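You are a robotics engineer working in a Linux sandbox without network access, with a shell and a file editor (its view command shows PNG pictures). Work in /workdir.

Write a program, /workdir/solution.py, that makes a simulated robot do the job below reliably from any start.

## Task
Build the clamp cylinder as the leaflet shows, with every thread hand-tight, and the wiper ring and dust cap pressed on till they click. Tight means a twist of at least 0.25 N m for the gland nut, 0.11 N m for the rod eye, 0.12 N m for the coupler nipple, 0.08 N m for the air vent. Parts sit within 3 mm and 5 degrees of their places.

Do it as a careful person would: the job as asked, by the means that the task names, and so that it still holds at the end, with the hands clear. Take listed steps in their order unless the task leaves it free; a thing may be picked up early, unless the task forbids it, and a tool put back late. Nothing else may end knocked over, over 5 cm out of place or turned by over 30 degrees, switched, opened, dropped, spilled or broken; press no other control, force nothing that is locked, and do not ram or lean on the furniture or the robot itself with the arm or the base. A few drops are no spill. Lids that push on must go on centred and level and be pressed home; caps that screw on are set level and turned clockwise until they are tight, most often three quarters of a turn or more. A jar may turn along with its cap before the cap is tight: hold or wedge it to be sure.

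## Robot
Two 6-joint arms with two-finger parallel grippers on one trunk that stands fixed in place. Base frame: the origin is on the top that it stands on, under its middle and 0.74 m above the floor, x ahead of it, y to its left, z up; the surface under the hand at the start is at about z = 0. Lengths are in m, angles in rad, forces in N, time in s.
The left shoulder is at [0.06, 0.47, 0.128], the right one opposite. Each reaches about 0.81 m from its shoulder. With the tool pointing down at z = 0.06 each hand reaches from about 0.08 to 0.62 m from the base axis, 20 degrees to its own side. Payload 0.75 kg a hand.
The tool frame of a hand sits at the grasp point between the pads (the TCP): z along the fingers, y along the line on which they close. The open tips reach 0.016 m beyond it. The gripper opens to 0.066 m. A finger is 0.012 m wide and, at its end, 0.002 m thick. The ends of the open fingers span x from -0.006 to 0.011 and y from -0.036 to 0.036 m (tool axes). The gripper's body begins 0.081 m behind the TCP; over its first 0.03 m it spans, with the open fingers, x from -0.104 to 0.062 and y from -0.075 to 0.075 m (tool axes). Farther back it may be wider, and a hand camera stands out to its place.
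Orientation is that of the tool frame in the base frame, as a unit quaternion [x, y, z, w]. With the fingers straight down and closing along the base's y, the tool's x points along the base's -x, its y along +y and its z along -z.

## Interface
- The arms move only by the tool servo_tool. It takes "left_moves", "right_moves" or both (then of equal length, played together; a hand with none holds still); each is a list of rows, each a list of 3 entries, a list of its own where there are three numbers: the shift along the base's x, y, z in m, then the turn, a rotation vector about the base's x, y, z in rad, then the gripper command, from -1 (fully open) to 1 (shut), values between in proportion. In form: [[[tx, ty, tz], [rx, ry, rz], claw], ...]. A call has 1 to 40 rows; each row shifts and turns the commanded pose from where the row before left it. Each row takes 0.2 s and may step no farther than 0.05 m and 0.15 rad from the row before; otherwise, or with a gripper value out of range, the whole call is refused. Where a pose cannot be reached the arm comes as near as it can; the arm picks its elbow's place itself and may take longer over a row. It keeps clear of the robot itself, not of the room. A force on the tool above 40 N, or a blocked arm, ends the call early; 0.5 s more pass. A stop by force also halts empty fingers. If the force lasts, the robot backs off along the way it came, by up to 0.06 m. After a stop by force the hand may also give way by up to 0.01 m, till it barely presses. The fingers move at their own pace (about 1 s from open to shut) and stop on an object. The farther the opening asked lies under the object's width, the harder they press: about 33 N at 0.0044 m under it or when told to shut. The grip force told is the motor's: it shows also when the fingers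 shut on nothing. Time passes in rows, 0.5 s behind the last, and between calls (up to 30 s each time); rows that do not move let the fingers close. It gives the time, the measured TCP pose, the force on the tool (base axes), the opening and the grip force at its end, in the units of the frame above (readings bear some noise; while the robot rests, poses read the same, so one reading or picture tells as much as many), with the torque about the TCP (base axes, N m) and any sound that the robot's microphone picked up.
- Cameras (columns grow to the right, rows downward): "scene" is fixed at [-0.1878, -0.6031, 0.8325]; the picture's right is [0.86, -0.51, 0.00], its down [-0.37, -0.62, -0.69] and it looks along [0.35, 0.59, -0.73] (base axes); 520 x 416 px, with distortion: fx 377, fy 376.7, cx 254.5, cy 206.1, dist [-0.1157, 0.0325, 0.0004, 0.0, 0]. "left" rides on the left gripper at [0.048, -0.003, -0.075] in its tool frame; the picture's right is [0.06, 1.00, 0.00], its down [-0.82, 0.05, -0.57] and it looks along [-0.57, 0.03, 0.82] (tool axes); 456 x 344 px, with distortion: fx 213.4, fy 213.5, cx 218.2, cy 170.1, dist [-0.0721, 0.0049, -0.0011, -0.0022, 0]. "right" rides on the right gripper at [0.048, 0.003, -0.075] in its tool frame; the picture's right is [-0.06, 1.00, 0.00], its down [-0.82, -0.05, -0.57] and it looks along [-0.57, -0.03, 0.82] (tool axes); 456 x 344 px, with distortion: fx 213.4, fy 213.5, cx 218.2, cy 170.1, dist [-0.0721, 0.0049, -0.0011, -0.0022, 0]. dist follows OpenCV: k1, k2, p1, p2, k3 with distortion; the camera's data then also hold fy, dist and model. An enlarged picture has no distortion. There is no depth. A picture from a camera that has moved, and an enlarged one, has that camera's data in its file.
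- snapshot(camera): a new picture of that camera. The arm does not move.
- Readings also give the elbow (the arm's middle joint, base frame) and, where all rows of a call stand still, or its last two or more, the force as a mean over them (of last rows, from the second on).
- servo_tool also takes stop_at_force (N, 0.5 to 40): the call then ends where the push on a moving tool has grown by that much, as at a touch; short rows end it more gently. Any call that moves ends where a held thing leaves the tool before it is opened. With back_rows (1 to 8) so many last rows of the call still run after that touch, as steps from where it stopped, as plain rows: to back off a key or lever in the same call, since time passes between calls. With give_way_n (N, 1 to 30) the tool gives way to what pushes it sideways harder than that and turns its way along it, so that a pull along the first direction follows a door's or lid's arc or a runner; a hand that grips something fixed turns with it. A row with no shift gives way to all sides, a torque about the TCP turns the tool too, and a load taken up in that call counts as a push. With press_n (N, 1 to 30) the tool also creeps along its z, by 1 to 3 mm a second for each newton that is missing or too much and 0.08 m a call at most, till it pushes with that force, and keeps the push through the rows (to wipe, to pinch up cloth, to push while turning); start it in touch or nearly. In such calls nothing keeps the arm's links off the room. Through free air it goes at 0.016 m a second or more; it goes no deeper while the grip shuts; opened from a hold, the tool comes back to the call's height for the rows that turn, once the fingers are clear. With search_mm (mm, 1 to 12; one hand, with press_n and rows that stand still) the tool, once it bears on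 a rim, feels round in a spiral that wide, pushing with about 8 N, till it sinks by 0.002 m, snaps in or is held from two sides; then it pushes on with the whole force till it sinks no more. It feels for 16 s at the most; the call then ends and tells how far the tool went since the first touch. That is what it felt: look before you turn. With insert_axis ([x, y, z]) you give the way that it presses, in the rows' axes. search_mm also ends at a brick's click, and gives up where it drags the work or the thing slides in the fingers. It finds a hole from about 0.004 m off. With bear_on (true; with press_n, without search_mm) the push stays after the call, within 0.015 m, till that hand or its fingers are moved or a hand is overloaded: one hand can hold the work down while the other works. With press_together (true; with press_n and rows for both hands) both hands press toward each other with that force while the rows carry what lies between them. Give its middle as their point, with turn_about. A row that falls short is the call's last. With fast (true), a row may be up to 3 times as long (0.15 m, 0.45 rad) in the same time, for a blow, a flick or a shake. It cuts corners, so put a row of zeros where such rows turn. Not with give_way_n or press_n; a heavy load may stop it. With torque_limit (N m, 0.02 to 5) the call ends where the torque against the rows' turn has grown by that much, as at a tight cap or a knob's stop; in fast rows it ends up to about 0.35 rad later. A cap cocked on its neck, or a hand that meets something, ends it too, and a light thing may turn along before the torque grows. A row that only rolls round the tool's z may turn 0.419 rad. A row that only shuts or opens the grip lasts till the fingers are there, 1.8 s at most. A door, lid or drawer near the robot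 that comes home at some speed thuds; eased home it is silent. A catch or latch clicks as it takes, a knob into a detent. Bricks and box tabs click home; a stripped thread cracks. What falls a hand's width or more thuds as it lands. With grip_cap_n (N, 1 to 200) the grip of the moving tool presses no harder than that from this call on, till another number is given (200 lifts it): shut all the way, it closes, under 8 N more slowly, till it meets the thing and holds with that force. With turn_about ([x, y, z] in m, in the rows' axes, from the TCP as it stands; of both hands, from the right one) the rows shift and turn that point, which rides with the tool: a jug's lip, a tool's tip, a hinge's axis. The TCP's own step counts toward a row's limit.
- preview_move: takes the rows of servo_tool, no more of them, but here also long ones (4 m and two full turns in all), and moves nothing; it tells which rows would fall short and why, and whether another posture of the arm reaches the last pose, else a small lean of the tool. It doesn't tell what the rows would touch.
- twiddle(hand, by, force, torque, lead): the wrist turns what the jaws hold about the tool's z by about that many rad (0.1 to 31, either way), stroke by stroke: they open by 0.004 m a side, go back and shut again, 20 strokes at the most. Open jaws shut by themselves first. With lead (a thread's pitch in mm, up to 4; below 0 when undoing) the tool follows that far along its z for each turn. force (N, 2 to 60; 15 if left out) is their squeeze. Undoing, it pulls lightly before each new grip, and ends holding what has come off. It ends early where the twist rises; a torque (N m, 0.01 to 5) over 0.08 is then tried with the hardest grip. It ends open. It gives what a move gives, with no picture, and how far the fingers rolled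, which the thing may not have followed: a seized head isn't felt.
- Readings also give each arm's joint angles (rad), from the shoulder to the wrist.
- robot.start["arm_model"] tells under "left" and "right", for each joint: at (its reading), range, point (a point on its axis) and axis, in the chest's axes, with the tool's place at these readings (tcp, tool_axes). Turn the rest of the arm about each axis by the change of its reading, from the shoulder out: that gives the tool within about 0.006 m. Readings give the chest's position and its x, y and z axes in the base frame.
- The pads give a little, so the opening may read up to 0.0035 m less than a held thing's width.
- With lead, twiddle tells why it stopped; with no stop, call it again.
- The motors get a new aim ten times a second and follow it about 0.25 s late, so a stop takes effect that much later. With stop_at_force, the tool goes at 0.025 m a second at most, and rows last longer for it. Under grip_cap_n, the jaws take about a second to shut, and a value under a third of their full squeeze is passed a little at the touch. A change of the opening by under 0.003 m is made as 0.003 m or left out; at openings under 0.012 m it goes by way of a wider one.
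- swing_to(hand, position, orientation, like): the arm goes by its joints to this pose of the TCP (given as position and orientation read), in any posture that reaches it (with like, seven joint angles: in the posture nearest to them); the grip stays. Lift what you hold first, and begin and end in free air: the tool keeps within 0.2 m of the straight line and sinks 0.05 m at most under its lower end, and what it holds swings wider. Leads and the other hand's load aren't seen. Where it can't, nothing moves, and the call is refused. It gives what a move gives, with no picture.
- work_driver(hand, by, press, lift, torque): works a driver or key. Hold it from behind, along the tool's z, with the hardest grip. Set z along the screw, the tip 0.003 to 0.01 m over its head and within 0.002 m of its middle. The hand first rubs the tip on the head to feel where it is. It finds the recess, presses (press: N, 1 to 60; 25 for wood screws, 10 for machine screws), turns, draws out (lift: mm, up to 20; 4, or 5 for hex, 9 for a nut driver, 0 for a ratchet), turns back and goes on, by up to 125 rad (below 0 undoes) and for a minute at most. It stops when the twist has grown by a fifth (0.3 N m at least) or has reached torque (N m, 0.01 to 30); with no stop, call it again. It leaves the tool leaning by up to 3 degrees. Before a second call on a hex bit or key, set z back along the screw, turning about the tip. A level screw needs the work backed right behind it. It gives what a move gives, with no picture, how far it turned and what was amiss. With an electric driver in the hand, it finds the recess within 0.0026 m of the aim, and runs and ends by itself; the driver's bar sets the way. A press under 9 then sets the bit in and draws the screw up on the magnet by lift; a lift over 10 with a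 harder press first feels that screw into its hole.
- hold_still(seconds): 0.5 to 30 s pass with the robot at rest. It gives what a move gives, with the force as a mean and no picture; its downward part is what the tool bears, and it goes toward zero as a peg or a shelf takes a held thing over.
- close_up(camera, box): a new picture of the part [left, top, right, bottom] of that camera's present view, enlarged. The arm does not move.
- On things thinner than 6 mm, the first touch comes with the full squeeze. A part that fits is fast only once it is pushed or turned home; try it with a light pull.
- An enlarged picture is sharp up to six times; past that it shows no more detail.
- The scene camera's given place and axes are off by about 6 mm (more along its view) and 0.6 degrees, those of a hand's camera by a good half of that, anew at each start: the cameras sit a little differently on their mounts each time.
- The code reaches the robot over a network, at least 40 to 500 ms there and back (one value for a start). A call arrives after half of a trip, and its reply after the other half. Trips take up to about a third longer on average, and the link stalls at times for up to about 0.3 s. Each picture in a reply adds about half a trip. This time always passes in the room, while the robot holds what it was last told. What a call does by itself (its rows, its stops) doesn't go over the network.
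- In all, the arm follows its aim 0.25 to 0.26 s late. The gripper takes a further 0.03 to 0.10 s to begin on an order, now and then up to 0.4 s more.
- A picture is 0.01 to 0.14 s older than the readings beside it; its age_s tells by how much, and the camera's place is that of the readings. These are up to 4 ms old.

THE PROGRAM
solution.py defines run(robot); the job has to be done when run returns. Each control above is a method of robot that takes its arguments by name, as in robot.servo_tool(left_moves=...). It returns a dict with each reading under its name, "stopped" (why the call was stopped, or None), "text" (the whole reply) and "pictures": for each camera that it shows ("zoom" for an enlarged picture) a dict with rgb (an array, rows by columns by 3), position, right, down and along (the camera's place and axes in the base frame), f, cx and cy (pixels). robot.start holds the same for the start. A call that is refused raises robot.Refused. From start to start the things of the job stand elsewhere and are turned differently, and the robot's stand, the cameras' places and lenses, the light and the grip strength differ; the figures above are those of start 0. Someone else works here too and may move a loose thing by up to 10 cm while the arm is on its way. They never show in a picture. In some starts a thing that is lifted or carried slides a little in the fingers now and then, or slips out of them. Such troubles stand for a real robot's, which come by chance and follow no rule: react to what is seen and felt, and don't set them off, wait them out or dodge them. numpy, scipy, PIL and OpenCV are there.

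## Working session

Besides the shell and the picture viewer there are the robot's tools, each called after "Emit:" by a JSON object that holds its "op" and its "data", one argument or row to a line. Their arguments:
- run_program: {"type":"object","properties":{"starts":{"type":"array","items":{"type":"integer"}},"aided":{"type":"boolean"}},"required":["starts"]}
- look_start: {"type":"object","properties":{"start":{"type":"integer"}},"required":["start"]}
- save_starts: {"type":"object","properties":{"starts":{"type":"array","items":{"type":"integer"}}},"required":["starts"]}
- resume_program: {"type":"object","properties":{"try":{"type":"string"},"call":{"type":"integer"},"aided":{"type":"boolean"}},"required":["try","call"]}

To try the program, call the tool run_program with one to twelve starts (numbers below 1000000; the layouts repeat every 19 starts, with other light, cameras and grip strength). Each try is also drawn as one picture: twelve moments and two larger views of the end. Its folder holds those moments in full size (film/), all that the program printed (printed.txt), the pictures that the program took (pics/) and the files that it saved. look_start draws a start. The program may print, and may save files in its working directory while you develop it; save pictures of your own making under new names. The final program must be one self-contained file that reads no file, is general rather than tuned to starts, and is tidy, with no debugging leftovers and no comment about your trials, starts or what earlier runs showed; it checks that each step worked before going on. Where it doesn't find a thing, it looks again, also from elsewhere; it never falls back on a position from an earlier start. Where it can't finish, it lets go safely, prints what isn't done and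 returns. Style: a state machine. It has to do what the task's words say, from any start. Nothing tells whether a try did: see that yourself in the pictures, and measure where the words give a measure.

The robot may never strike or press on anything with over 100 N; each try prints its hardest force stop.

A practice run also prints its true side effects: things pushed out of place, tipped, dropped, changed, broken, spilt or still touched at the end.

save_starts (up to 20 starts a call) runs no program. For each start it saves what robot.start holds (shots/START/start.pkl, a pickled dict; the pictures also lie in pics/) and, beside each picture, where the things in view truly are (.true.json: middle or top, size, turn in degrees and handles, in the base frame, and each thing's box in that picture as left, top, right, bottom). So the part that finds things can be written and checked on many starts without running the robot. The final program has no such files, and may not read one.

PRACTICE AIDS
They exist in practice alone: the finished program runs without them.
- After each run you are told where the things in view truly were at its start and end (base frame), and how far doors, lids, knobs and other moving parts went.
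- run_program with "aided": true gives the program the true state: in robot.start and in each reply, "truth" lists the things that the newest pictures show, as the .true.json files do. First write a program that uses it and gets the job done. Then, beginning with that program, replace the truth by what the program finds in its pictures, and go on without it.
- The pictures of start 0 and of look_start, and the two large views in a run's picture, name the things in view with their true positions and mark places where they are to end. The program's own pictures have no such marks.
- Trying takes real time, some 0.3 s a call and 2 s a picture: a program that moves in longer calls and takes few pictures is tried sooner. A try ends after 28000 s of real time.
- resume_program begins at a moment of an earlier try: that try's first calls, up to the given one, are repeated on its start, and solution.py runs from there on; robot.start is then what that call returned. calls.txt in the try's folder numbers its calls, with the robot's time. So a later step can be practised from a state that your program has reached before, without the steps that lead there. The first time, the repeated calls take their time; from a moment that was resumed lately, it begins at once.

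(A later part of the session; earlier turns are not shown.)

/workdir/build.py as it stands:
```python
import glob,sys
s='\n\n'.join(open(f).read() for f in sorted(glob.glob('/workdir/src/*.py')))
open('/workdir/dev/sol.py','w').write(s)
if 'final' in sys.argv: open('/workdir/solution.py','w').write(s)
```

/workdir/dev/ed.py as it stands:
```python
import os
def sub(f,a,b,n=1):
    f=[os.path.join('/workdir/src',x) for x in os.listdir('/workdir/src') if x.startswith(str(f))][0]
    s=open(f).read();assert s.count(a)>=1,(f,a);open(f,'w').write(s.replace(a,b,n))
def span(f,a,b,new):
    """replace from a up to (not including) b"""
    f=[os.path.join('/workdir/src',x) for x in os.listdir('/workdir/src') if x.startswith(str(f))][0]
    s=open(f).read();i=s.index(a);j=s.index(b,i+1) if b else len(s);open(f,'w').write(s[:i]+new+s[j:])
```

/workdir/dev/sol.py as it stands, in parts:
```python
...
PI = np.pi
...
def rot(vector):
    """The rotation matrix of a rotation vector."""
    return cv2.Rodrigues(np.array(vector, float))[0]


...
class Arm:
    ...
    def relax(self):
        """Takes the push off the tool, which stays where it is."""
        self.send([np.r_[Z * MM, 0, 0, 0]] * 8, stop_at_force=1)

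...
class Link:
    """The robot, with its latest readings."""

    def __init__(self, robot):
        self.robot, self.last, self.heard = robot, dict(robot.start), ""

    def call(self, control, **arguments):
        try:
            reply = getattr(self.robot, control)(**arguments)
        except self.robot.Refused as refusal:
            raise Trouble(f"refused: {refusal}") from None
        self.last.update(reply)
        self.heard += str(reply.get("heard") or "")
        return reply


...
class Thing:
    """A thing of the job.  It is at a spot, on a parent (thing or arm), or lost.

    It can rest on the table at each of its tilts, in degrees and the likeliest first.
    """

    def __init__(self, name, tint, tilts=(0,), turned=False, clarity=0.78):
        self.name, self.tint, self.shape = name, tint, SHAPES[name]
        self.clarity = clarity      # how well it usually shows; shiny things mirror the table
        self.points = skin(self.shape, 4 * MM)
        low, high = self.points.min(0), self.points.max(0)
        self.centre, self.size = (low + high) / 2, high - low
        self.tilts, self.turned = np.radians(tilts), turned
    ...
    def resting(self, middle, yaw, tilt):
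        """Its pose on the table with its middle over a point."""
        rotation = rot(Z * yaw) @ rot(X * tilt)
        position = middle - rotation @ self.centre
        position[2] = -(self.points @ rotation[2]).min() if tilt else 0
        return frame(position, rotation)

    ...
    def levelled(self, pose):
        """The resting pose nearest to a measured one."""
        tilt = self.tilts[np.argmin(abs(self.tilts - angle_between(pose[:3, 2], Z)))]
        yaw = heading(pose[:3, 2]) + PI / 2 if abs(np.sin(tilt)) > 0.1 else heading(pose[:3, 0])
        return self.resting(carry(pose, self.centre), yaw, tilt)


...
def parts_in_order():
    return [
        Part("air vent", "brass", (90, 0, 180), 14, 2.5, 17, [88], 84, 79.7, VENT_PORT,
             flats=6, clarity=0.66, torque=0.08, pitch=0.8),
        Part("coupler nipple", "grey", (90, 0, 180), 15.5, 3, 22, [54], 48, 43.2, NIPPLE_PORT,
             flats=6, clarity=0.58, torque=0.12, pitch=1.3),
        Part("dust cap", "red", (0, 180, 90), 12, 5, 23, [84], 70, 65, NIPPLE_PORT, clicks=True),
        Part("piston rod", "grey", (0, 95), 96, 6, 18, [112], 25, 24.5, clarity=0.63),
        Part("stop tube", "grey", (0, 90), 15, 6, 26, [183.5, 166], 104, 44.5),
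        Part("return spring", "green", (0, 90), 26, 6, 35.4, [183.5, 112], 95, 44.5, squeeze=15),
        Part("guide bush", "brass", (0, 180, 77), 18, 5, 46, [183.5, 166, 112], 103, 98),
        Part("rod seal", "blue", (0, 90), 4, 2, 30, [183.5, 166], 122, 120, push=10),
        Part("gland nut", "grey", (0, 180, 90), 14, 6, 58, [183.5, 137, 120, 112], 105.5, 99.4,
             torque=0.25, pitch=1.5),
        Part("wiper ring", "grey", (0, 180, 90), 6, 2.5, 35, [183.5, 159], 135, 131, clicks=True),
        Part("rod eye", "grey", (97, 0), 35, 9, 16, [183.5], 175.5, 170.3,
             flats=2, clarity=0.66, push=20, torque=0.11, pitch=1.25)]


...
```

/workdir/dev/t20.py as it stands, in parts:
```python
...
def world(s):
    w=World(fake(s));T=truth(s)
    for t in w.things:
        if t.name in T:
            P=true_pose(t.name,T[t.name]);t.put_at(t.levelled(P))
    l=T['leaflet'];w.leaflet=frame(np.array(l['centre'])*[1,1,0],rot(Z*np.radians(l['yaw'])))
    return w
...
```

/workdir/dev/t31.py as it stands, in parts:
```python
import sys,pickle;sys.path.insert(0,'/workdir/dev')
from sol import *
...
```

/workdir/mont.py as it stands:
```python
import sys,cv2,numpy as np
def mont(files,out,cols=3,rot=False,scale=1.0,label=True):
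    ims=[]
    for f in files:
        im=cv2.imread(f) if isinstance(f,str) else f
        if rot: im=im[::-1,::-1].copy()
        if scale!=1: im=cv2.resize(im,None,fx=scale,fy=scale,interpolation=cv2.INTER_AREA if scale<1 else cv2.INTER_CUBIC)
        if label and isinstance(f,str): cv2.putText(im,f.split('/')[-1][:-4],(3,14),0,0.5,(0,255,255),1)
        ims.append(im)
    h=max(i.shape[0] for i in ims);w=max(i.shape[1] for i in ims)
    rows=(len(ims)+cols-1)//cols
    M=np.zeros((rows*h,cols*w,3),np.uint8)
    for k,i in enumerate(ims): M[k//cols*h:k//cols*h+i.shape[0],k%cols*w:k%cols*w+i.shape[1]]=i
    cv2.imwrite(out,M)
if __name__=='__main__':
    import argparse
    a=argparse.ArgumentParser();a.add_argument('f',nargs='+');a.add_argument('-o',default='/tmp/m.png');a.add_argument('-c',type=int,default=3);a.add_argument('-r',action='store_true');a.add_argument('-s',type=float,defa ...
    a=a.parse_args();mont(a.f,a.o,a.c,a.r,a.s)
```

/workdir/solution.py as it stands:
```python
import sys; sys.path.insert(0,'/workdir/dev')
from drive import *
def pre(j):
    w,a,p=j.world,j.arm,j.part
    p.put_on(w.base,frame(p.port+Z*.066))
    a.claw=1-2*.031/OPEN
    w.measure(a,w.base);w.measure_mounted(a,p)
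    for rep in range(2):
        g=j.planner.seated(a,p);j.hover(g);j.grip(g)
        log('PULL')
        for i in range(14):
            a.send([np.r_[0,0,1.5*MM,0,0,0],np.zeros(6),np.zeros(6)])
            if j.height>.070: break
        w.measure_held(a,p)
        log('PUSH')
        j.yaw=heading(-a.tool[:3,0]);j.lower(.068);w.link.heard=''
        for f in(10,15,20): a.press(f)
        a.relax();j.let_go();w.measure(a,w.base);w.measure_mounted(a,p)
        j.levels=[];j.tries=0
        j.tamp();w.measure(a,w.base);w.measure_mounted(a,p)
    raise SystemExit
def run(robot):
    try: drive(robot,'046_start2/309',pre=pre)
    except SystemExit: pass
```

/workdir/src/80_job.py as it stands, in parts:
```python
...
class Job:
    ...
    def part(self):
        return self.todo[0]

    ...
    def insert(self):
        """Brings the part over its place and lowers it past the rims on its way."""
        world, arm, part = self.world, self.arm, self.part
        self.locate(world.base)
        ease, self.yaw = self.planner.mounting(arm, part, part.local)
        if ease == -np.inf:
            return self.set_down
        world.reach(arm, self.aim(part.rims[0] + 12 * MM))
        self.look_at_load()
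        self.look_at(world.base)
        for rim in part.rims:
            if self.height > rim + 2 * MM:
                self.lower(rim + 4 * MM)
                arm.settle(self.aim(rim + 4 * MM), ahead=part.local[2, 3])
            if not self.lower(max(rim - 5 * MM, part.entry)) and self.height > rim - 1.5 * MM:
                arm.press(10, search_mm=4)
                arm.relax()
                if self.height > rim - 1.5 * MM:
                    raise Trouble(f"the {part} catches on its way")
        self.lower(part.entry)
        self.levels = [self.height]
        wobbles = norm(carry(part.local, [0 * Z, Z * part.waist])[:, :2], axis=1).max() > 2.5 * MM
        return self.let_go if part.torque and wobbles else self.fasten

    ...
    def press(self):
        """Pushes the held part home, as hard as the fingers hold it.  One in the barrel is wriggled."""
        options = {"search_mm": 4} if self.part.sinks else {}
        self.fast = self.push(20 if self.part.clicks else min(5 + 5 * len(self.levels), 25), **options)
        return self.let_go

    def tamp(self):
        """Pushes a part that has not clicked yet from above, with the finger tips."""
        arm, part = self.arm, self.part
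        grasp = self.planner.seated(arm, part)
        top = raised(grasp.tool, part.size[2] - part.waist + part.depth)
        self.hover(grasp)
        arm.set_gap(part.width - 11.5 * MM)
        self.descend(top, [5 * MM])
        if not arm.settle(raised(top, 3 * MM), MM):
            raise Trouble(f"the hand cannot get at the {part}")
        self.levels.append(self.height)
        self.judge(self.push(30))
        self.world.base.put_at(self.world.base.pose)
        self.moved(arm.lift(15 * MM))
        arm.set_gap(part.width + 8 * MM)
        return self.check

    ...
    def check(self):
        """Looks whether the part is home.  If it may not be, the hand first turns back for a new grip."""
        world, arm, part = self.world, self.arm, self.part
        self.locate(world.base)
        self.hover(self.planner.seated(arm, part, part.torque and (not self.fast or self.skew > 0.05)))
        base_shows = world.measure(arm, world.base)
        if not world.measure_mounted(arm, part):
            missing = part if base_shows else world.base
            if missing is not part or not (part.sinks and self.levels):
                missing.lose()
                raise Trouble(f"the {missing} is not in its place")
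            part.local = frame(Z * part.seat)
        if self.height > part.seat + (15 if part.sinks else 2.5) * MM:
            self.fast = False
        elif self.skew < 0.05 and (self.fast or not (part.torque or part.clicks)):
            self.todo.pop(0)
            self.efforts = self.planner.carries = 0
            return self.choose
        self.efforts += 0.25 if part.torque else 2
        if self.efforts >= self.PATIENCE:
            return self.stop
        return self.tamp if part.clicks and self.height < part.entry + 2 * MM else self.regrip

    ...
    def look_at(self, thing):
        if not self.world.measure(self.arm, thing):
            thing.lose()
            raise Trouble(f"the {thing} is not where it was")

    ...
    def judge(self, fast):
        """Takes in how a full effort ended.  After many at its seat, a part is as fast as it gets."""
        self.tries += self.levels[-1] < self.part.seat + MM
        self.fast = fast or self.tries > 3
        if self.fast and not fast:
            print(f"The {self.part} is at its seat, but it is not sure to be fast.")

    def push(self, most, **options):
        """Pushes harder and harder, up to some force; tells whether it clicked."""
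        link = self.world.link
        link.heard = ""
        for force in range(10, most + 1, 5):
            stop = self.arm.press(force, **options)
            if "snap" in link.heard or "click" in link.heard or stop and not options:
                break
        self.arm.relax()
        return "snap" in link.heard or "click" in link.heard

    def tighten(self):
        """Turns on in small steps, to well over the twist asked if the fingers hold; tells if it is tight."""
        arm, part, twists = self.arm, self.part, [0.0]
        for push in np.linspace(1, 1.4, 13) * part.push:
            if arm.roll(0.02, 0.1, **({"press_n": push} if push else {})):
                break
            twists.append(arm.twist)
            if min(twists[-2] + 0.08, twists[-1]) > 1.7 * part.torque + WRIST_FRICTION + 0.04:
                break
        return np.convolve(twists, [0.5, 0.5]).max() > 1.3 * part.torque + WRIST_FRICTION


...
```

```bash
cd /workdir/dev; cat > /tmp/e7.py <<'E'
import sys; sys.path.insert(0,'/workdir/dev')
from ed import *
sub(40,'self.robot, self.last, self.heard = robot, dict(robot.start), ""','self.robot, self.last, self.clicked = robot, dict(robot.start), False')
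sub(40,'''self.heard += str(reply.get("heard") or "")''','''self.clicked |= any(sound in str(reply.get("heard")) for sound in ("snap", "click"))''')
sub(40,'"""The robot, with its latest readings."""','"""The robot, with its latest readings and whether a click was heard."""')
span(80,'''    def push(self, most''','''    def tighten(self)''','''    def push(self, most, **options):
        """Pushes harder and harder, up to some force or until it clicks."""
        for force in range(10, most + 1, 5):
            stop = self.arm.press(force, **options)
            if self.world.link.clicked or stop and not options:
                break
        self.arm.relax()

''')
sub(80,'self.fast = self.push(20','self.push(20')
sub(80,'''        self.judge(self.push(30))
''','''        self.push(30)
        self.judge(self.world.link.clicked)
''')
sub(80,'self.levels[-1] < self.part.seat + MM','self.levels[-1] < self.part.seat + (2 if self.part.clicks else 1) * MM')
sub(80,'''        self.look_at(world.base)
        for rim''','''        self.look_at(world.base)
        world.link.clicked = False
        for rim''')
sub(80,'''        if self.height > part.seat + (15 if''','''        self.fast |= part.clicks and world.link.clicked
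        if self.height > part.seat + (15 if''')
E
python3 /tmp/e7.py; cd ../runs; n=$(grep -n "== choose rod eye" 046_start0/dbg.txt | head -1 | cut -d: -f1); tail -n +$n 046_start0/dbg.txt | grep -v -E "zoom.*(q0\.[0-5]|-  ?$)" | sed 's/Tz.*gap/gap/' | head -120 | cut -c1-150
```

```text
== choose rod eye call 810 t1348 [  62.8 -126.2   14.1] tilt 97.0
   plan right yaw 0.02 lean 0.87 turn 1.6 ease 0.63 gap 53.8 mounts False cpu 0.5
== pick rod eye call 810 t1348 [  62.8 -126.2   14.1] tilt 97.0
   811 t1354 servo l 18  [312.2 463.9 314.6] F 4 -0 3 gap 43.2 0   
   812 t1361 servo r 23  [  25.8 -122.8   60.3] F -0 2 2 gap 54.0 0   
   zoom 813 rod eye q1.23 e0.83 n266 [  36.2 -126.3   11.4] [-0.8  0.2  0.4 -0.6  5.4 -1.6]
   814 t1363 servo r 4  [  26.9 -126.9   35. ] F -0 1 2 gap 54.0 0   
   815 t1364 servo r 2  [  26.6 -127.5   23.9] F 4 -4 2 gap 54.0 0   
   816 t1365 servo r 1  [  25.8 -125.8   19.8] F 3 -4 2 gap 54.0 0   
     settled True [ 0.8 -1.7  4.2 -3.7 -4.7 -1.9] -> [ 0.  -0.1  0.2 -2.8 -2.9 -0.6] in 1
   817 t1366 servo r 2 {'grip_cap_n': 200} [  25.4 -125.3   19.3] F 1 -2 0 gap 33.4 33   
   818 t1368 servo r 8  [  25.1 -125.9   54.6] F 0 -1 -5 gap 33.3 33   
   819 HELD rod eye True e [0.79] n [310] [-21.8   0.4  31.8] axis [ 724.    13.4 -689.7] change [ 0.2  0.4 -0.6  7.6  9.8  9.5]
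== set_down rod eye call 819 t1368 [  61.7 -125.8   49.4] tilt 96.4
   820 t1379 servo r 36  [180.5 -67.5  89.2] F 1 -0 -0 gap 0.0 22 stopped in row 36 (right hand): the held thing left the tool; the commanded pose is 
!! TROUBLE set_down stopped in row 36 (right hand): the held thing left the tool; the commanded pose is now the measured one
== recover rod eye call 820 t1379 [172.  -63.9  52.5] tilt 0.9
   821 t1380 servo r 2  [180.1 -68.3  89.9] F -2 -4 -0 gap 15.9 0   
   822 t1382 servo r 6  [180.2 -69.1 114.5] F -0 -0 -3 gap 15.9 0   
== choose rod eye call 822 t1382 
   823 t1385 servo r 10  [ 201.3 -227.6  312.1] F 4 4 4 gap 15.9 0   
   zoom 825 rod eye q0.70 e0.29 n204 [  70.8 -162.2   25.9] 
   826 t1390 servo r 17  [ 200.9 -229.6  309.8] F 2 4 4 gap 15.9 0   
   831 t1397 servo r 18  [ 134.7 -201.6  307.8] F 1 -4 -4 gap 15.9 0   
   833 t1405 servo r 31  [ 309.2 -471.9  310.7] F -4 -0 -5 gap 15.9 0   
   834 t1410 servo l 18  [170.8  44.5 316.5] F -2 6 -4 gap 43.2 0   
   zoom 836 rod eye q0.60 e0.23 n84 [391.2 -50.9  10.9] 
   838 t1415 servo l 17  [172.5  42.2 309.9] F 0 2 -2 gap 43.2 0   
   840 t1418 servo l 7  [168.2  41.5 308.3] F 1 -6 2 gap 43.2 0   
   844 t1428 servo l 35  [313.9 464.1 312.1] F 3 -0 3 gap 43.2 0   
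   845 t1433 servo r 17  [178.  -49.5 310.3] F -4 -9 -6 gap 15.9 0   
   850 t1442 servo r 29  [ 315.2 -211.7  307.1] F 4 6 4 gap 15.9 0   
   zoom 853 rod eye q0.89 e0.41 n182 [  77.7 -162.2   26.1] 
   plan right yaw 6.28 lean 0 turn 0.0 ease 0.16 gap 36.0 mounts False cpu 13.0
== pick rod eye call 853 t1442 [  77.7 -162.2    0. ] tilt 0.0
   854 t1451 servo r 28  [  80.1 -164.7   85.1] F 0 2 2 gap 36.0 0   
   856 t1453 servo r 4  [  80.5 -164.1   55.3] F 0 1 3 gap 36.0 0   
   857 t1454 servo r 2  [  79.5 -163.3   46.1] F -1 1 3 gap 36.0 0   
   858 t1454 servo r 1  [  79.9 -163.4   42.4] F -0 2 3 gap 36.0 0   
     settled True [-0.7  0.1  4.4  1.   3.   1.3] -> [-0.3  0.1  0.7  2.   0.5 -1.8] in 1
   859 t1456 servo r 2 {'grip_cap_n': 200} [  80.2 -164.6   40.9] F -1 1 0 gap 15.6 33   
   860 t1458 servo r 7  [  80.  -166.    76.6] F -1 -1 -5 gap 15.6 33   
   861 HELD rod eye False e [0.1, 0.09, 0.09, 0.07, 0.14, 0.06, 0.06, 0.13, 0.12, 0.12, 0.13, 0.1, 0.13, 0.09, 0.11, 0.12, 0.09, 0.11, 0.09, 0.15, 0.0
== set_down rod eye call 861 t1458 [  77.2 -165.3   35.8] tilt 0.6
   862 t1467 servo r 24  [141.6 -34.3  73. ] F 1 1 1 gap 15.2 33   
   863 HELD rod eye False e [0.12, 0.1, 0.09, 0.08, 0.15, 0.07, 0.1, 0.1, 0.15, 0.11, 0.14, 0.09, 0.1, 0.1, 0.12, 0.16, 0.11, 0.17, 0.08, 0.17, 0.06, 
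   864 t1471 servo r 3  [142.2 -35.1  52.3] F 1 -0 0 gap 15.2 33   
   865 t1472 servo r 1  [141.2 -35.7  45.4] F 1 1 1 gap 15.2 32   
     settled True [-0.4  0.1  0.5 -0.   1.3  0.7] -> [-0.4  0.1  0.5 -0.   1.3  0.7] in 0
   866 t1473 servo r 1  [141.1 -35.4  45. ] F 1 1 4 gap 15.2 33   
   867 t1474 servo r 1  [141.  -34.8  44.6] F 0 1 4 gap 15.2 33   
   868 t1474 servo r 1  [141.  -34.7  44.5] F 1 -2 8 gap 15.2 33   
   869 t1475 servo r 1  [141.  -34.7  44.5] F 0 -1 10 gap 15.2 33   
   870 t1476 servo r 1  [141.1 -34.4  44.5] F 1 -3 16 gap 15.2 32   
   871 t1477 servo r 2  [141.9 -33.7  38.5] F 0 3 2 gap 32.2 0   
   872 t1479 servo r 7  [141.5 -37.7  69.9] F -0 -1 -3 gap 32.2 0   
== choose rod eye call 873 t1479 [139.4 -33.5   0. ] tilt 0.0
   plan left yaw 2.10 lean 0 turn 0.0 ease 0.74 gap 36.0 mounts True cpu 0.3
== pick rod eye call 873 t1479 [139.4 -33.5   0. ] tilt 0.0
   874 t1485 servo r 22  [ 308.9 -472.2  313. ] F 5 1 4 gap 32.2 0   
   875 t1494 servo l 39  [135.7 -36.1  93. ] F 1 -1 2 gap 36.2 0   
!! TROUBLE pick the rod eye is not where it was
== recover rod eye call 876 t1494 
   877 t1496 servo l 2  [136.2 -35.7  91.5] F -0 2 -1 gap 36.2 0   
   878 t1498 servo l 6  [136.1 -35.1 113.1] F 1 -2 -3 gap 36.2 0   
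== choose rod eye call 878 t1498 
   879 t1507 servo l 38  [311.4 463.4 314.6] F 4 -1 4 gap 36.2 0   
   880 t1510 servo r 10  [ 201.5 -229.9  307.8] F -3 -4 -4 gap 32.2 0   
   884 t1515 servo r 16  [280.5 -90.6 311. ] F -4 -6 -5 gap 32.2 0   
   887 t1519 servo r 9  [176.5 -46.5 309.7] F -3 -7 -4 gap 32.2 0   
   zoom 889 rod eye q0.60 e0.29 n216 [147.4 -43.5  26.1] 
   891 t1526 servo r 17  [ 310.1 -469.6  308.9] F 4 1 4 gap 32.2 0   
   892 t1530 servo l 18  [150.6 122.8 313.7] F -1 5 -4 gap 36.2 0   
   897 t1536 servo l 16  [169.4  41.9 316.5] F -2 8 -7 gap 36.2 0   
   901 t1540 servo l 7  [168.6  41.2 309.5] F 0 -2 -0 gap 36.2 0   
   904 t1548 servo l 27  [312.4 463.6 311.7] F 4 -1 3 gap 36.2 0   
   905 t1552 servo r 17  [174.5 -49.1 310. ] F -5 -9 -6 gap 32.2 0   
   zoom 907 rod eye q0.78 e0.49 n48 [407.5 -50.4  26. ] 
   zoom 909 rod eye q0.80 e0.43 n199 [147.8 -42.8  25.9] 
   910 t1558 servo r 11  [178.3 -43.7 306.3] F 4 7 4 gap 32.2 0   
   zoom 912 rod eye q0.60 e0.24 n206 [147.4 -44.2  26. ] 
   913 t1568 servo r 38  [ 313.1 -216.4  309.7] F 3 5 4 gap 32.2 0   
   915 t1570 servo r 7  [ 439.6 -254.9  311.7] F -7 -3 -4 gap 32.2 0   
   917 t1573 servo r 9  [282.4 -92.  311.8] F -3 -9 -6 gap 32.2 0   
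   920 t1578 servo r 15  [179.6 -43.5 305.3] F 2 8 4 gap 32.2 0   
   zoom 922 rod eye q0.77 e0.42 n35 [127.1 158.2  26. ] 
   923 t1583 servo r 10  [278.3 -93.9 313.8] F -6 -8 -6 gap 32.2 0   
   zoom 926 rod eye q0.72 e0.31 n35 [ 71.6 223.   25.9] 
   927 t1588 servo r 10  [ 372.5 -157.1  306.1] F 6 7 5 gap 32.2 0   
   931 t1591 servo r 7  [ 372.8 -162.3  310.9] F 4 6 4 gap 32.2 0   
   934 t1600 servo r 31  [ 310.8 -473.4  309.2] F 4 -0 4 gap 32.2 0   
   935 t1604 servo l 16  [172.2  45.4 319.1] F -3 8 -6 gap 36.2 0   
   938 t1613 servo l 34  [366.5 152.3 309.3] F 3 -5 3 gap 36.2 0   
   942 t1617 servo l 11  [314.9 212.9 308.7] F 3 -3 2 gap 36.2 0   
   zoom 945 rod eye q0.95 e0.62 n21 [85.8  7.9 10.9] 
   946 t1622 servo l 7  [364.7 157.7 313.1] F -5 5 -5 gap 36.2 0   
   950 t1630 servo l 27  [442.4 246.5 313.9] F -7 3 -5 gap 36.2 0   
   952 t1634 servo l 16  [239.  154.3 311.6] F 4 -4 4 gap 36.2 0   
   956 t1638 servo l 7  [274.5  86.6 317.9] F -5 6 -5 gap 36.2 0   
   959 t1642 servo l 9  [372.3 282.9 310.7] F 6 -4 3 gap 36.2 0   
   961 t1645 servo l 9  [367.6 160.  314.1] F -3 5 -5 gap 36.2 0   
   plan left yaw 5.34 lean 0 turn 0.0 ease 0.45 gap 36.0 mounts True cpu 31.5
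== pick rod eye call 962 t1645 [147.8 -42.8   0. ] tilt 0.0
   963 t1649 servo l 14  [147.1 -50.5  90.5] F -0 -0 2 gap 36.2 0   
   zoom 964 rod eye q0.62 e0.24 n247 [142.2 -38.3  25.8] [ -5.7   4.5  -0.1  -1.4   1.6 -34.6]
   965 t1651 servo l 4  [146.1 -46.5  60.5] F 1 -1 2 gap 36.2 0   
   966 t1652 servo l 2  [147.1 -45.7  50.1] F 0 -1 3 gap 36.2 0   
   967 t1653 servo l 1  [146.5 -46.5  44.7] F 1 0 3 gap 36.2 0   
     settled True [ 1.1  0.8  4.8  1.2 -4.  -1.3] -> [ 0.4  0.1 -0.6 -6.7 -2.3  1.2] in 1
   968 t1654 servo l 2 {'grip_cap_n': 200} [145.8 -45.8  43.1] F -1 5 -1 gap 15.4 33   
   969 t1656 servo l 8  [145.4 -43.4  71.2] F 1 -2 -5 gap 15.5 34   
   970 HELD rod eye False e [0.15, 0.16, 0.13, 0.16, 0.09, 0.2, 0.16, 0.14, 0.12, 0.08, 0.15, 0.23, 0.14, 0.2, 0.09, 0.09, 0.12, 0.17, 0.14, 0.1, 0.24
== set_down rod eye call 970 t1656 [147.7 -39.4  28.2] tilt 1.4
   971 t1669 servo l 39  [-14.9 142.8  75.8] F 1 -1 2 gap 15.4 34   
   972 HELD rod eye False e [0.14, 0.16, 0.1, 0.11, 0.14, 0.15, 0.09, 0.19, 0.15, 0.13, 0.12, 0.2, 0.19, 0.15, 0.1, 0.1, 0.15, 0.11, 0.13, 0.12, 0.18,
   973 t1673 servo l 3  [-13.  141.7  52.9] F 1 0 1 gap 15.4 33   
   974 t1674 servo l 1  [-14.3 143.   46.9] F 0 -2 0 gap 15.4 33   
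     settled True [-0.4 -0.1  1.   1.5 -5.9  3.6] -> [-0.4 -0.1  1.   1.5 -5.9  3.6] in 0
   975 t1675 servo l 1  [-14.3 142.9  44.7] F 1 -0 0 gap 15.4 33   
   976 t1676 servo l 1  [-14.4 142.9  43.2] F -0 -1 4 gap 15.4 34   
```

```bash
cd /workdir/runs; ls 046_start0/pics | grep -E "^(853|855|861|876|909|964|970|820|819)_.*png"; cd 046_start0; python3 /workdir/mont.py v_0819* pics/853_zoom.png v_0855* v_0861* v_0876* pics/909_zoom.png v_0964* v_0970* $(ls v_09[789]*eye* v_1*eye* | tail -n +2 | head -4) -c 4 -s 0.8 -o /tmp/a.png
```

```text
820_zoom.png
853_zoom.png
876_zoom.png
909_right.png
970_right.png[ WARN:0@0.044] global loadsave.cpp:275 findDecoder imread_('pics/909_zoom.png'): can't open/read file: check file path/integrity
Traceback (most recent call last):
  File "/workdir/mont.py", line 18, in <module>
    a=a.parse_args();mont(a.f,a.o,a.c,a.r,a.s)
                     ~~~~^^^^^^^^^^^^^^^^^^^^^
  File "/workdir/mont.py", line 7, in mont
    if scale!=1: im=cv2.resize(im,None,fx=scale,fy=scale,interpolation=cv2.INTER_AREA if scale<1 else cv2.INTER_CUBIC)
                    ~~~~~~~~~~^^^^^^^^^^^^^^^^^^^^^^^^^^^^^^^^^^^^^^^^^^^^^^^^^^^^^^^^^^^^^^^^^^^^^^^^^^^^^^^^^^^^^^^^
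cv2.error: OpenCV(4.12.0) /io/opencv/modules/imgproc/src/resize.cpp:4208: error: (-215:Assertion failed) !ssize.empty() in function 'resize'
```

View /tmp/a.png

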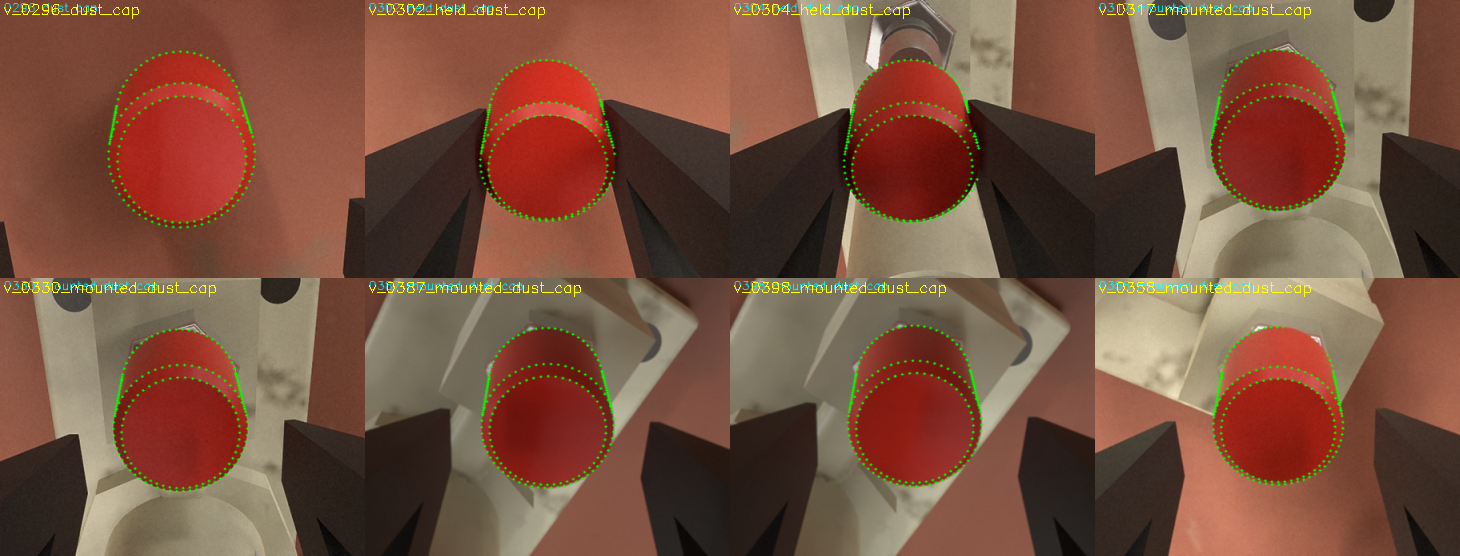

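```bash
cd /workdir/runs/046_start0; python3 /workdir/mont.py v_0819* pics/853_zoom.png v_0855* v_0861* v_0876* v_0964* v_0970* $(ls v_09[789]*eye* v_1*eye* | tail -n +2 | head -5) -c 4 -s 0.8 -o /tmp/a.png
```

```text
(no output)
```

View /tmp/a.png

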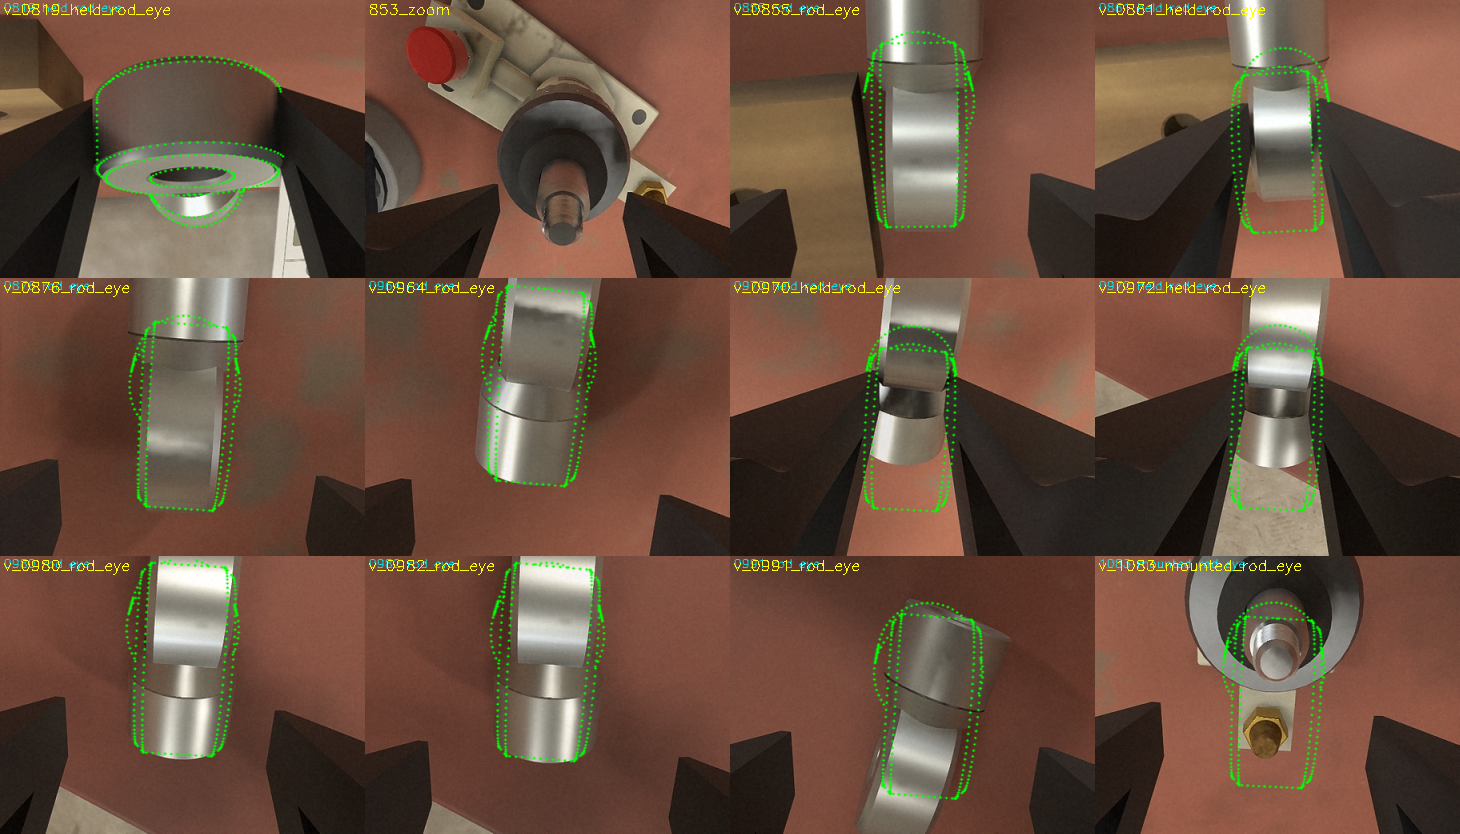

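```bash
cd /workdir/dev; cat > /tmp/e8.py <<'E'
import sys; sys.path.insert(0,'/workdir/dev')
from ed import *
sub(60,'''    It can rest on the table at each of its tilts, in degrees and the likeliest first.
''','''    It can rest on the table at each of its tilts, in degrees and the likeliest first;
    at a tilt below 0 it lies on its edge.
''')
sub(60,'''        rotation = rot(Z * yaw) @ rot(X * tilt)
''','''        rotation = rot(Z * yaw) @ rot(X * abs(tilt)) @ rot(Z * PI / 2 * (tilt < 0))
''')
sub(60,'np.argmin(abs(self.tilts - angle_between','np.argmin(abs(abs(self.tilts) - angle_between')
sub(60,'(97, 0), 35','(97, 0, -82), 35')
E
python3 /tmp/e8.py; cd ..; python3 build.py; cd runs;  n=$(grep -n "== choose rod eye" 046_start1/dbg.txt | head -1 | cut -d: -f1); tail -n +$n 046_start1/dbg.txt | grep -v -E "zoom.*(q0\.[0-5]|-  ?$)" | sed 's/Tz.*gap/gap/' | head -48 | cut -c1-150; ls 046_start1/ck_*eye* | head -8; for s in 9 10; do grep -B7 -A8 "TROUBLE check no free" 046_start$s/dbg.txt | head -16 | cut -c1-150; done; grep -B3 -A8 "TROUBLE pick no free" 046_start0/dbg.txt | cut -c1-150
```

```text
== choose rod eye call 739 t1442 [  -6.9 -192.6   14.1] tilt 97.0
   plan right yaw 3.12 lean 0 turn 0.0 ease 0.88 gap 53.8 mounts False cpu 2.2
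== pick rod eye call 739 t1442 [  -6.9 -192.6   14.1] tilt 97.0
   740 t1453 servo r 29  [  21.  -189.2   63.7] F 1 1 2 gap 54.0 0   
   zoom 741 rod eye q1.09 e0.60 n323 [  19.3 -192.2   13.7] [  0.5   1.1   2.7  -0.   -2.8 -11.4]
   742 t1455 servo r 4  [  21.6 -190.5   32.2] F -2 0 2 gap 54.0 0   
   743 t1456 servo r 1  [  22.6 -190.1   24.4] F 0 2 3 gap 54.0 0   
   744 t1457 servo r 1  [  22.6 -190.4   20.3] F 1 1 2 gap 54.0 0   
     settled True [0.2 0.1 5.2 2.4 0.  1. ] -> [ 0.2 -0.3  1.1  2.6  0.1  1.1] in 1
   745 t1459 servo r 2 {'grip_cap_n': 200} [  22.8 -191.1   19.2] F -0 -0 1 gap 32.8 33   
   746 t1461 servo r 8  [  23.6 -193.6   54. ] F -1 -1 -6 gap 32.8 33   
   747 HELD rod eye True e [0.57, 0.56, 0.57, 0.24, 0.38, 0.09, 0.3] n [293, 291] [-31.8   0.    1.2] axis [994.1   5.4 108.4] change [ 0.9 -0.1 -1.9 
== set_down rod eye call 747 t1461 [  -5.1 -195.5   50.8] tilt 96.0
   748 t1472 servo r 35  [ -19.1 -192.2   47.4] F -0 1 0 gap 32.8 33   
   749 HELD rod eye True e [0.59, 0.59, 0.58, 0.36, 0.36] n [285, 281] [-31.9   0.4   1.4] axis [993.9  -6.9 110.4] change [ -0.1   0.4   0.1   8.   -
   750 t1475 servo r 3  [ -18.6 -194.2   28.9] F 1 1 1 gap 32.8 33   
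   751 t1476 servo r 1  [ -18.8 -194.1   20.8] F 0 1 2 gap 32.8 33   
     settled True [-0.2  0.5 -0.3  0.3 -0.5 -2.8] -> [-0.2  0.5 -0.3  0.3 -0.5 -2.8] in 0
   752 t1477 servo r 1  [ -18.8 -194.3   19.8] F -0 0 6 gap 32.8 33   
   753 t1478 servo r 1  [ -18.9 -194.3   19.8] F 0 -2 9 gap 32.8 33   
   754 t1479 servo r 1  [ -18.9 -194.3   19.7] F 0 -3 15 gap 32.8 34   
   755 t1480 servo r 1  [ -19.  -194.2   19.7] F 1 -4 21 gap 32.8 33   
   756 t1481 servo r 1  [ -19.  -194.2   19.7] F 3 -8 29 gap 32.8 33   
   757 t1483 servo r 2  [ -14.5 -187.5   20.4] F 7 -3 19 gap 49.0 0   
   758 t1485 servo r 8  [ -16.4 -197.1   48.2] F 1 0 -4 gap 49.7 0   
   zoom 759 rod eye q0.92 e0.58 n315 [  -9.4 -199.7   13.5] [  0.7  -0.5   2.3   3.7  12.4 -20.6]
== choose rod eye call 759 t1485 [  13.7 -213.3   14.1] tilt 97.0
   plan right yaw -0.53 lean 0.87 turn 1.6 ease 0.72 gap 53.8 mounts False cpu 0.3
== pick rod eye call 759 t1485 [  13.7 -213.3   14.1] tilt 97.0
   760 t1490 servo r 12  [ -28.  -193.5   62.5] F 0 -0 2 gap 53.6 0   
   zoom 761 rod eye q0.86 e0.68 n269 [ -11.  -200.    13.2] [  -4.    -2.1    1.9   -1.5   16.3 -107.6]
   762 t1492 servo r 4  [ -23.6 -193.1   31.7] F 0 1 3 gap 53.6 0   
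   763 t1494 servo r 2  [ -21.8 -193.7   22.7] F -1 1 2 gap 53.6 0   
   764 t1495 servo r 1  [ -21.9 -193.9   18.4] F -1 -0 7 gap 53.6 0   
     settled True [ 1.1  0.3  5.2 -3.1 -0.2 -2.5] -> [ 1.   0.1  0.9 -1.  -4.5 -3.3] in 1
   765 t1496 servo r 2 {'grip_cap_n': 200} [ -23.3 -195.4   18.3] F -1 0 4 gap 32.8 33   
   766 t1499 servo r 7  [ -22.3 -197.3   51.2] F -0 -0 -4 gap 32.8 33   
   767 HELD rod eye True e [0.55, 0.22, 0.56, 0.08, 0.17, 0.1, 0.14, 0.56] n [331, 295] [-20.    0.4  30.3] axis [ 711.9  -12.3 -702.2] change [  0.5 
== set_down rod eye call 767 t1499 [  11.9 -215.8   48.2] tilt 95.8
!! TROUBLE set_down no free way for the arm
== recover rod eye call 767 t1499 [  11.9 -215.8   48.2] tilt 95.8
   768 t1503 servo r 4  [ -22.2 -196.9   64.6] F -0 -0 -5 gap 32.8 33   
== set_down rod eye call 768 t1503 [  11.9 -215.3   61.6] tilt 95.9
!! TROUBLE set_down no free way for the arm
== recover rod eye call 768 t1503 [  11.9 -215.3   61.6] tilt 95.9
   769 t1506 servo r 4  [ -22.3 -196.2   80.1] F -1 1 -4 gap 32.8 33   
== set_down rod eye call 769 t1506 [  11.6 -214.7   77. ] tilt 95.7
!! TROUBLE set_down no free way for the arm
046_start1/ck_0739_choose_eye.pkl
046_start1/ck_0747_set_down_eye.pkl
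046_start1/ck_0759_choose_eye.pkl
046_start1/ck_0767_set_down_eye.pkl
046_start1/ck_0768_set_down_eye.pkl
046_start1/ck_0769_set_down_eye.pkl
046_start1/ck_0770_set_down_eye.pkl
046_start1/ck_0771_set_down_eye.pkl
   823 t1716 servo r 1 {'press_n': np.float64(27.333333333333336)} [260.9  -6.2 209.2] F -0 -2 32 Tz 0.06 roll 3.023 gap 15.8 33   
   824 t1717 servo r 1 {'press_n': np.float64(28.0)} [260.9  -6.3 209.2] F -3 -8 26 Tz 0.09 roll 3.042 gap 15.8 33   
   825 t1719 servo r 8 {'stop_at_force': 1} [260.1  -6.6 209.5] F -1 2 4 Tz 0.0 roll 3.042 gap 15.8 33 stopped in row 3 (right hand): the force on the
== let_go rod eye call 825 t1719 [262.2  -1.7 168.4] tilt 8.1
   826 t1721 servo r 2  [260.   -6.7 209.4] F 0 -0 -0 Tz 0.0 roll 3.042 gap 31.7 0   
   827 t1722 servo r 1  [260.   -6.7 209.4] F -1 -0 -0 Tz 0.02 roll 3.042 gap 31.7 0   
== check rod eye call 827 t1722 [259.6 -10.  168.4] tilt 8.1
!! TROUBLE check no free way for the arm
== recover rod eye call 827 t1722 [259.6 -10.  168.4] tilt 8.1
   828 t1724 servo r 2  [260.   -6.5 209.5] F 0 -1 1 Tz -0.01 roll 3.042 gap 47.9 0   
   829 t1725 servo r 1  [260.   -6.5 209.5] F 0 -0 0 Tz 0.0 roll 3.042 gap 47.9 0   
== check rod eye call 829 t1725 [259.6 -10.  168.4] tilt 8.1
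   830 t1735 servo r 40  [261.2  -9.9 254.7] F 0 2 3 Tz -0.05 roll -0.089 gap 47.9 0   
   831 t1736 servo r 1  [260.5 -10.  238.7] F -4 -9 -4 Tz -0.01 roll -0.089 gap 47.9 0   
   zoom 832 cylinder body q1.12 e0.79 n366 [251.6  -0.8  56.4] [ 0.3  0.9 -0.1 -4.3 -1.9 -0.4]
   833 MOUNTED rod eye True e [0.61, 0.61, 0.62, 0.62] n [251, 251] [  0.8   0.5 170.9] axis [   4.2    0.4 1000. ] change [  0.8   0.5   2.5 119.6  7
   1019 t1751 servo l 1 {'press_n': np.float64(27.333333333333336)} [208.    6.  208.2] F -3 3 32 Tz 0.14 roll -3.026 gap 16.0 32   
   1020 t1752 servo l 1 {'press_n': np.float64(28.0)} [208.    6.  208.2] F -2 4 32 Tz 0.12 roll -3.049 gap 16.0 33   
   1021 t1753 servo l 8 {'stop_at_force': 1} [207.8   6.2 208.5] F -1 3 2 Tz 0.02 roll -3.047 gap 16.0 33 stopped in row 1 (left hand): the force on t
== let_go rod eye call 1021 t1753 [215.8  15.5 166.9] tilt 4.2
   1022 t1754 servo l 2  [207.7   6.1 208.7] F 0 1 -0 Tz 0.03 roll -3.047 gap 32.0 0   
   1023 t1755 servo l 1  [207.7   6.1 208.7] F -0 -0 0 Tz 0.05 roll -3.047 gap 32.0 0   
== check rod eye call 1023 t1755 [214.6  18.5 166.9] tilt 4.2
!! TROUBLE check no free way for the arm
== recover rod eye call 1023 t1755 [214.6  18.5 166.9] tilt 4.2
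   1024 t1758 servo l 2  [208.2   5.7 208.8] F 0 -0 -0 Tz -0.02 roll -3.047 gap 48.0 0   
   1025 t1758 servo l 1  [208.2   5.7 208.8] F 0 -0 0 Tz -0.05 roll -3.047 gap 48.0 0   
== check rod eye call 1025 t1758 [214.6  18.5 166.9] tilt 4.2
   1026 t1766 servo l 32  [209.8   4.  233.4] F 2 -12 4 Tz 0.0 roll 0.08 gap 48.0 0   
   zoom 1027 cylinder body q1.15 e0.82 n204 [215.    6.7  56.5] [ 0.2 -0.4 -0.1 -0.9 -0.6 -0.5]
   1028 MOUNTED rod eye True e [0.7] n [220] [ -0.8  -0.3 170.4] axis [  -1.5   -2.  1000. ] change [ -0.8  -0.3   3.6 -36.3  61.   -2.4]
== regrip rod eye call 1028 t1766 [214.4  18.9 170.4] tilt 0.1
== choose rod seal call 609 t1029 [-18.4 343.    0. ] tilt 0.0
   plan left yaw 4.19 lean 0 turn 0.0 ease 0.95 gap 49.9 mounts True cpu 0.2
== pick rod seal call 609 t1029 [-18.4 343.    0. ] tilt 0.0
!! TROUBLE pick no free way for the arm
== recover rod seal call 609 t1029 [-18.4 343.    0. ] tilt 0.0
   610 t1033 servo l 2  [152.2  84.3 158.5] F 1 -5 0 Tz 0.03 roll 0.052 gap 54.5 0   
   611 t1035 servo l 6  [151.9  85.2 189.8] F 0 -0 -3 Tz -0.04 roll 0.052 gap 54.5 0   
== choose rod seal call 611 t1035 [-18.4 343.    0. ] tilt 0.0
   plan left yaw 3.67 lean 0 turn 0.0 ease 0.59 gap 50.0 mounts True cpu 0.2
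== pick rod seal call 611 t1035 [-18.4 343.    0. ] tilt 0.0
   612 t1040 servo l 14  [-25.4 342.7  61.9] F 1 -1 2 Tz 0.03 roll -0.473 gap 50.5 0   
   zoom 613 rod seal q0.96 e0.83 n201 [-18.9 342.6   3.4] [-0.5 -0.4 -0.6 -4.7  5.2  0.7]
```

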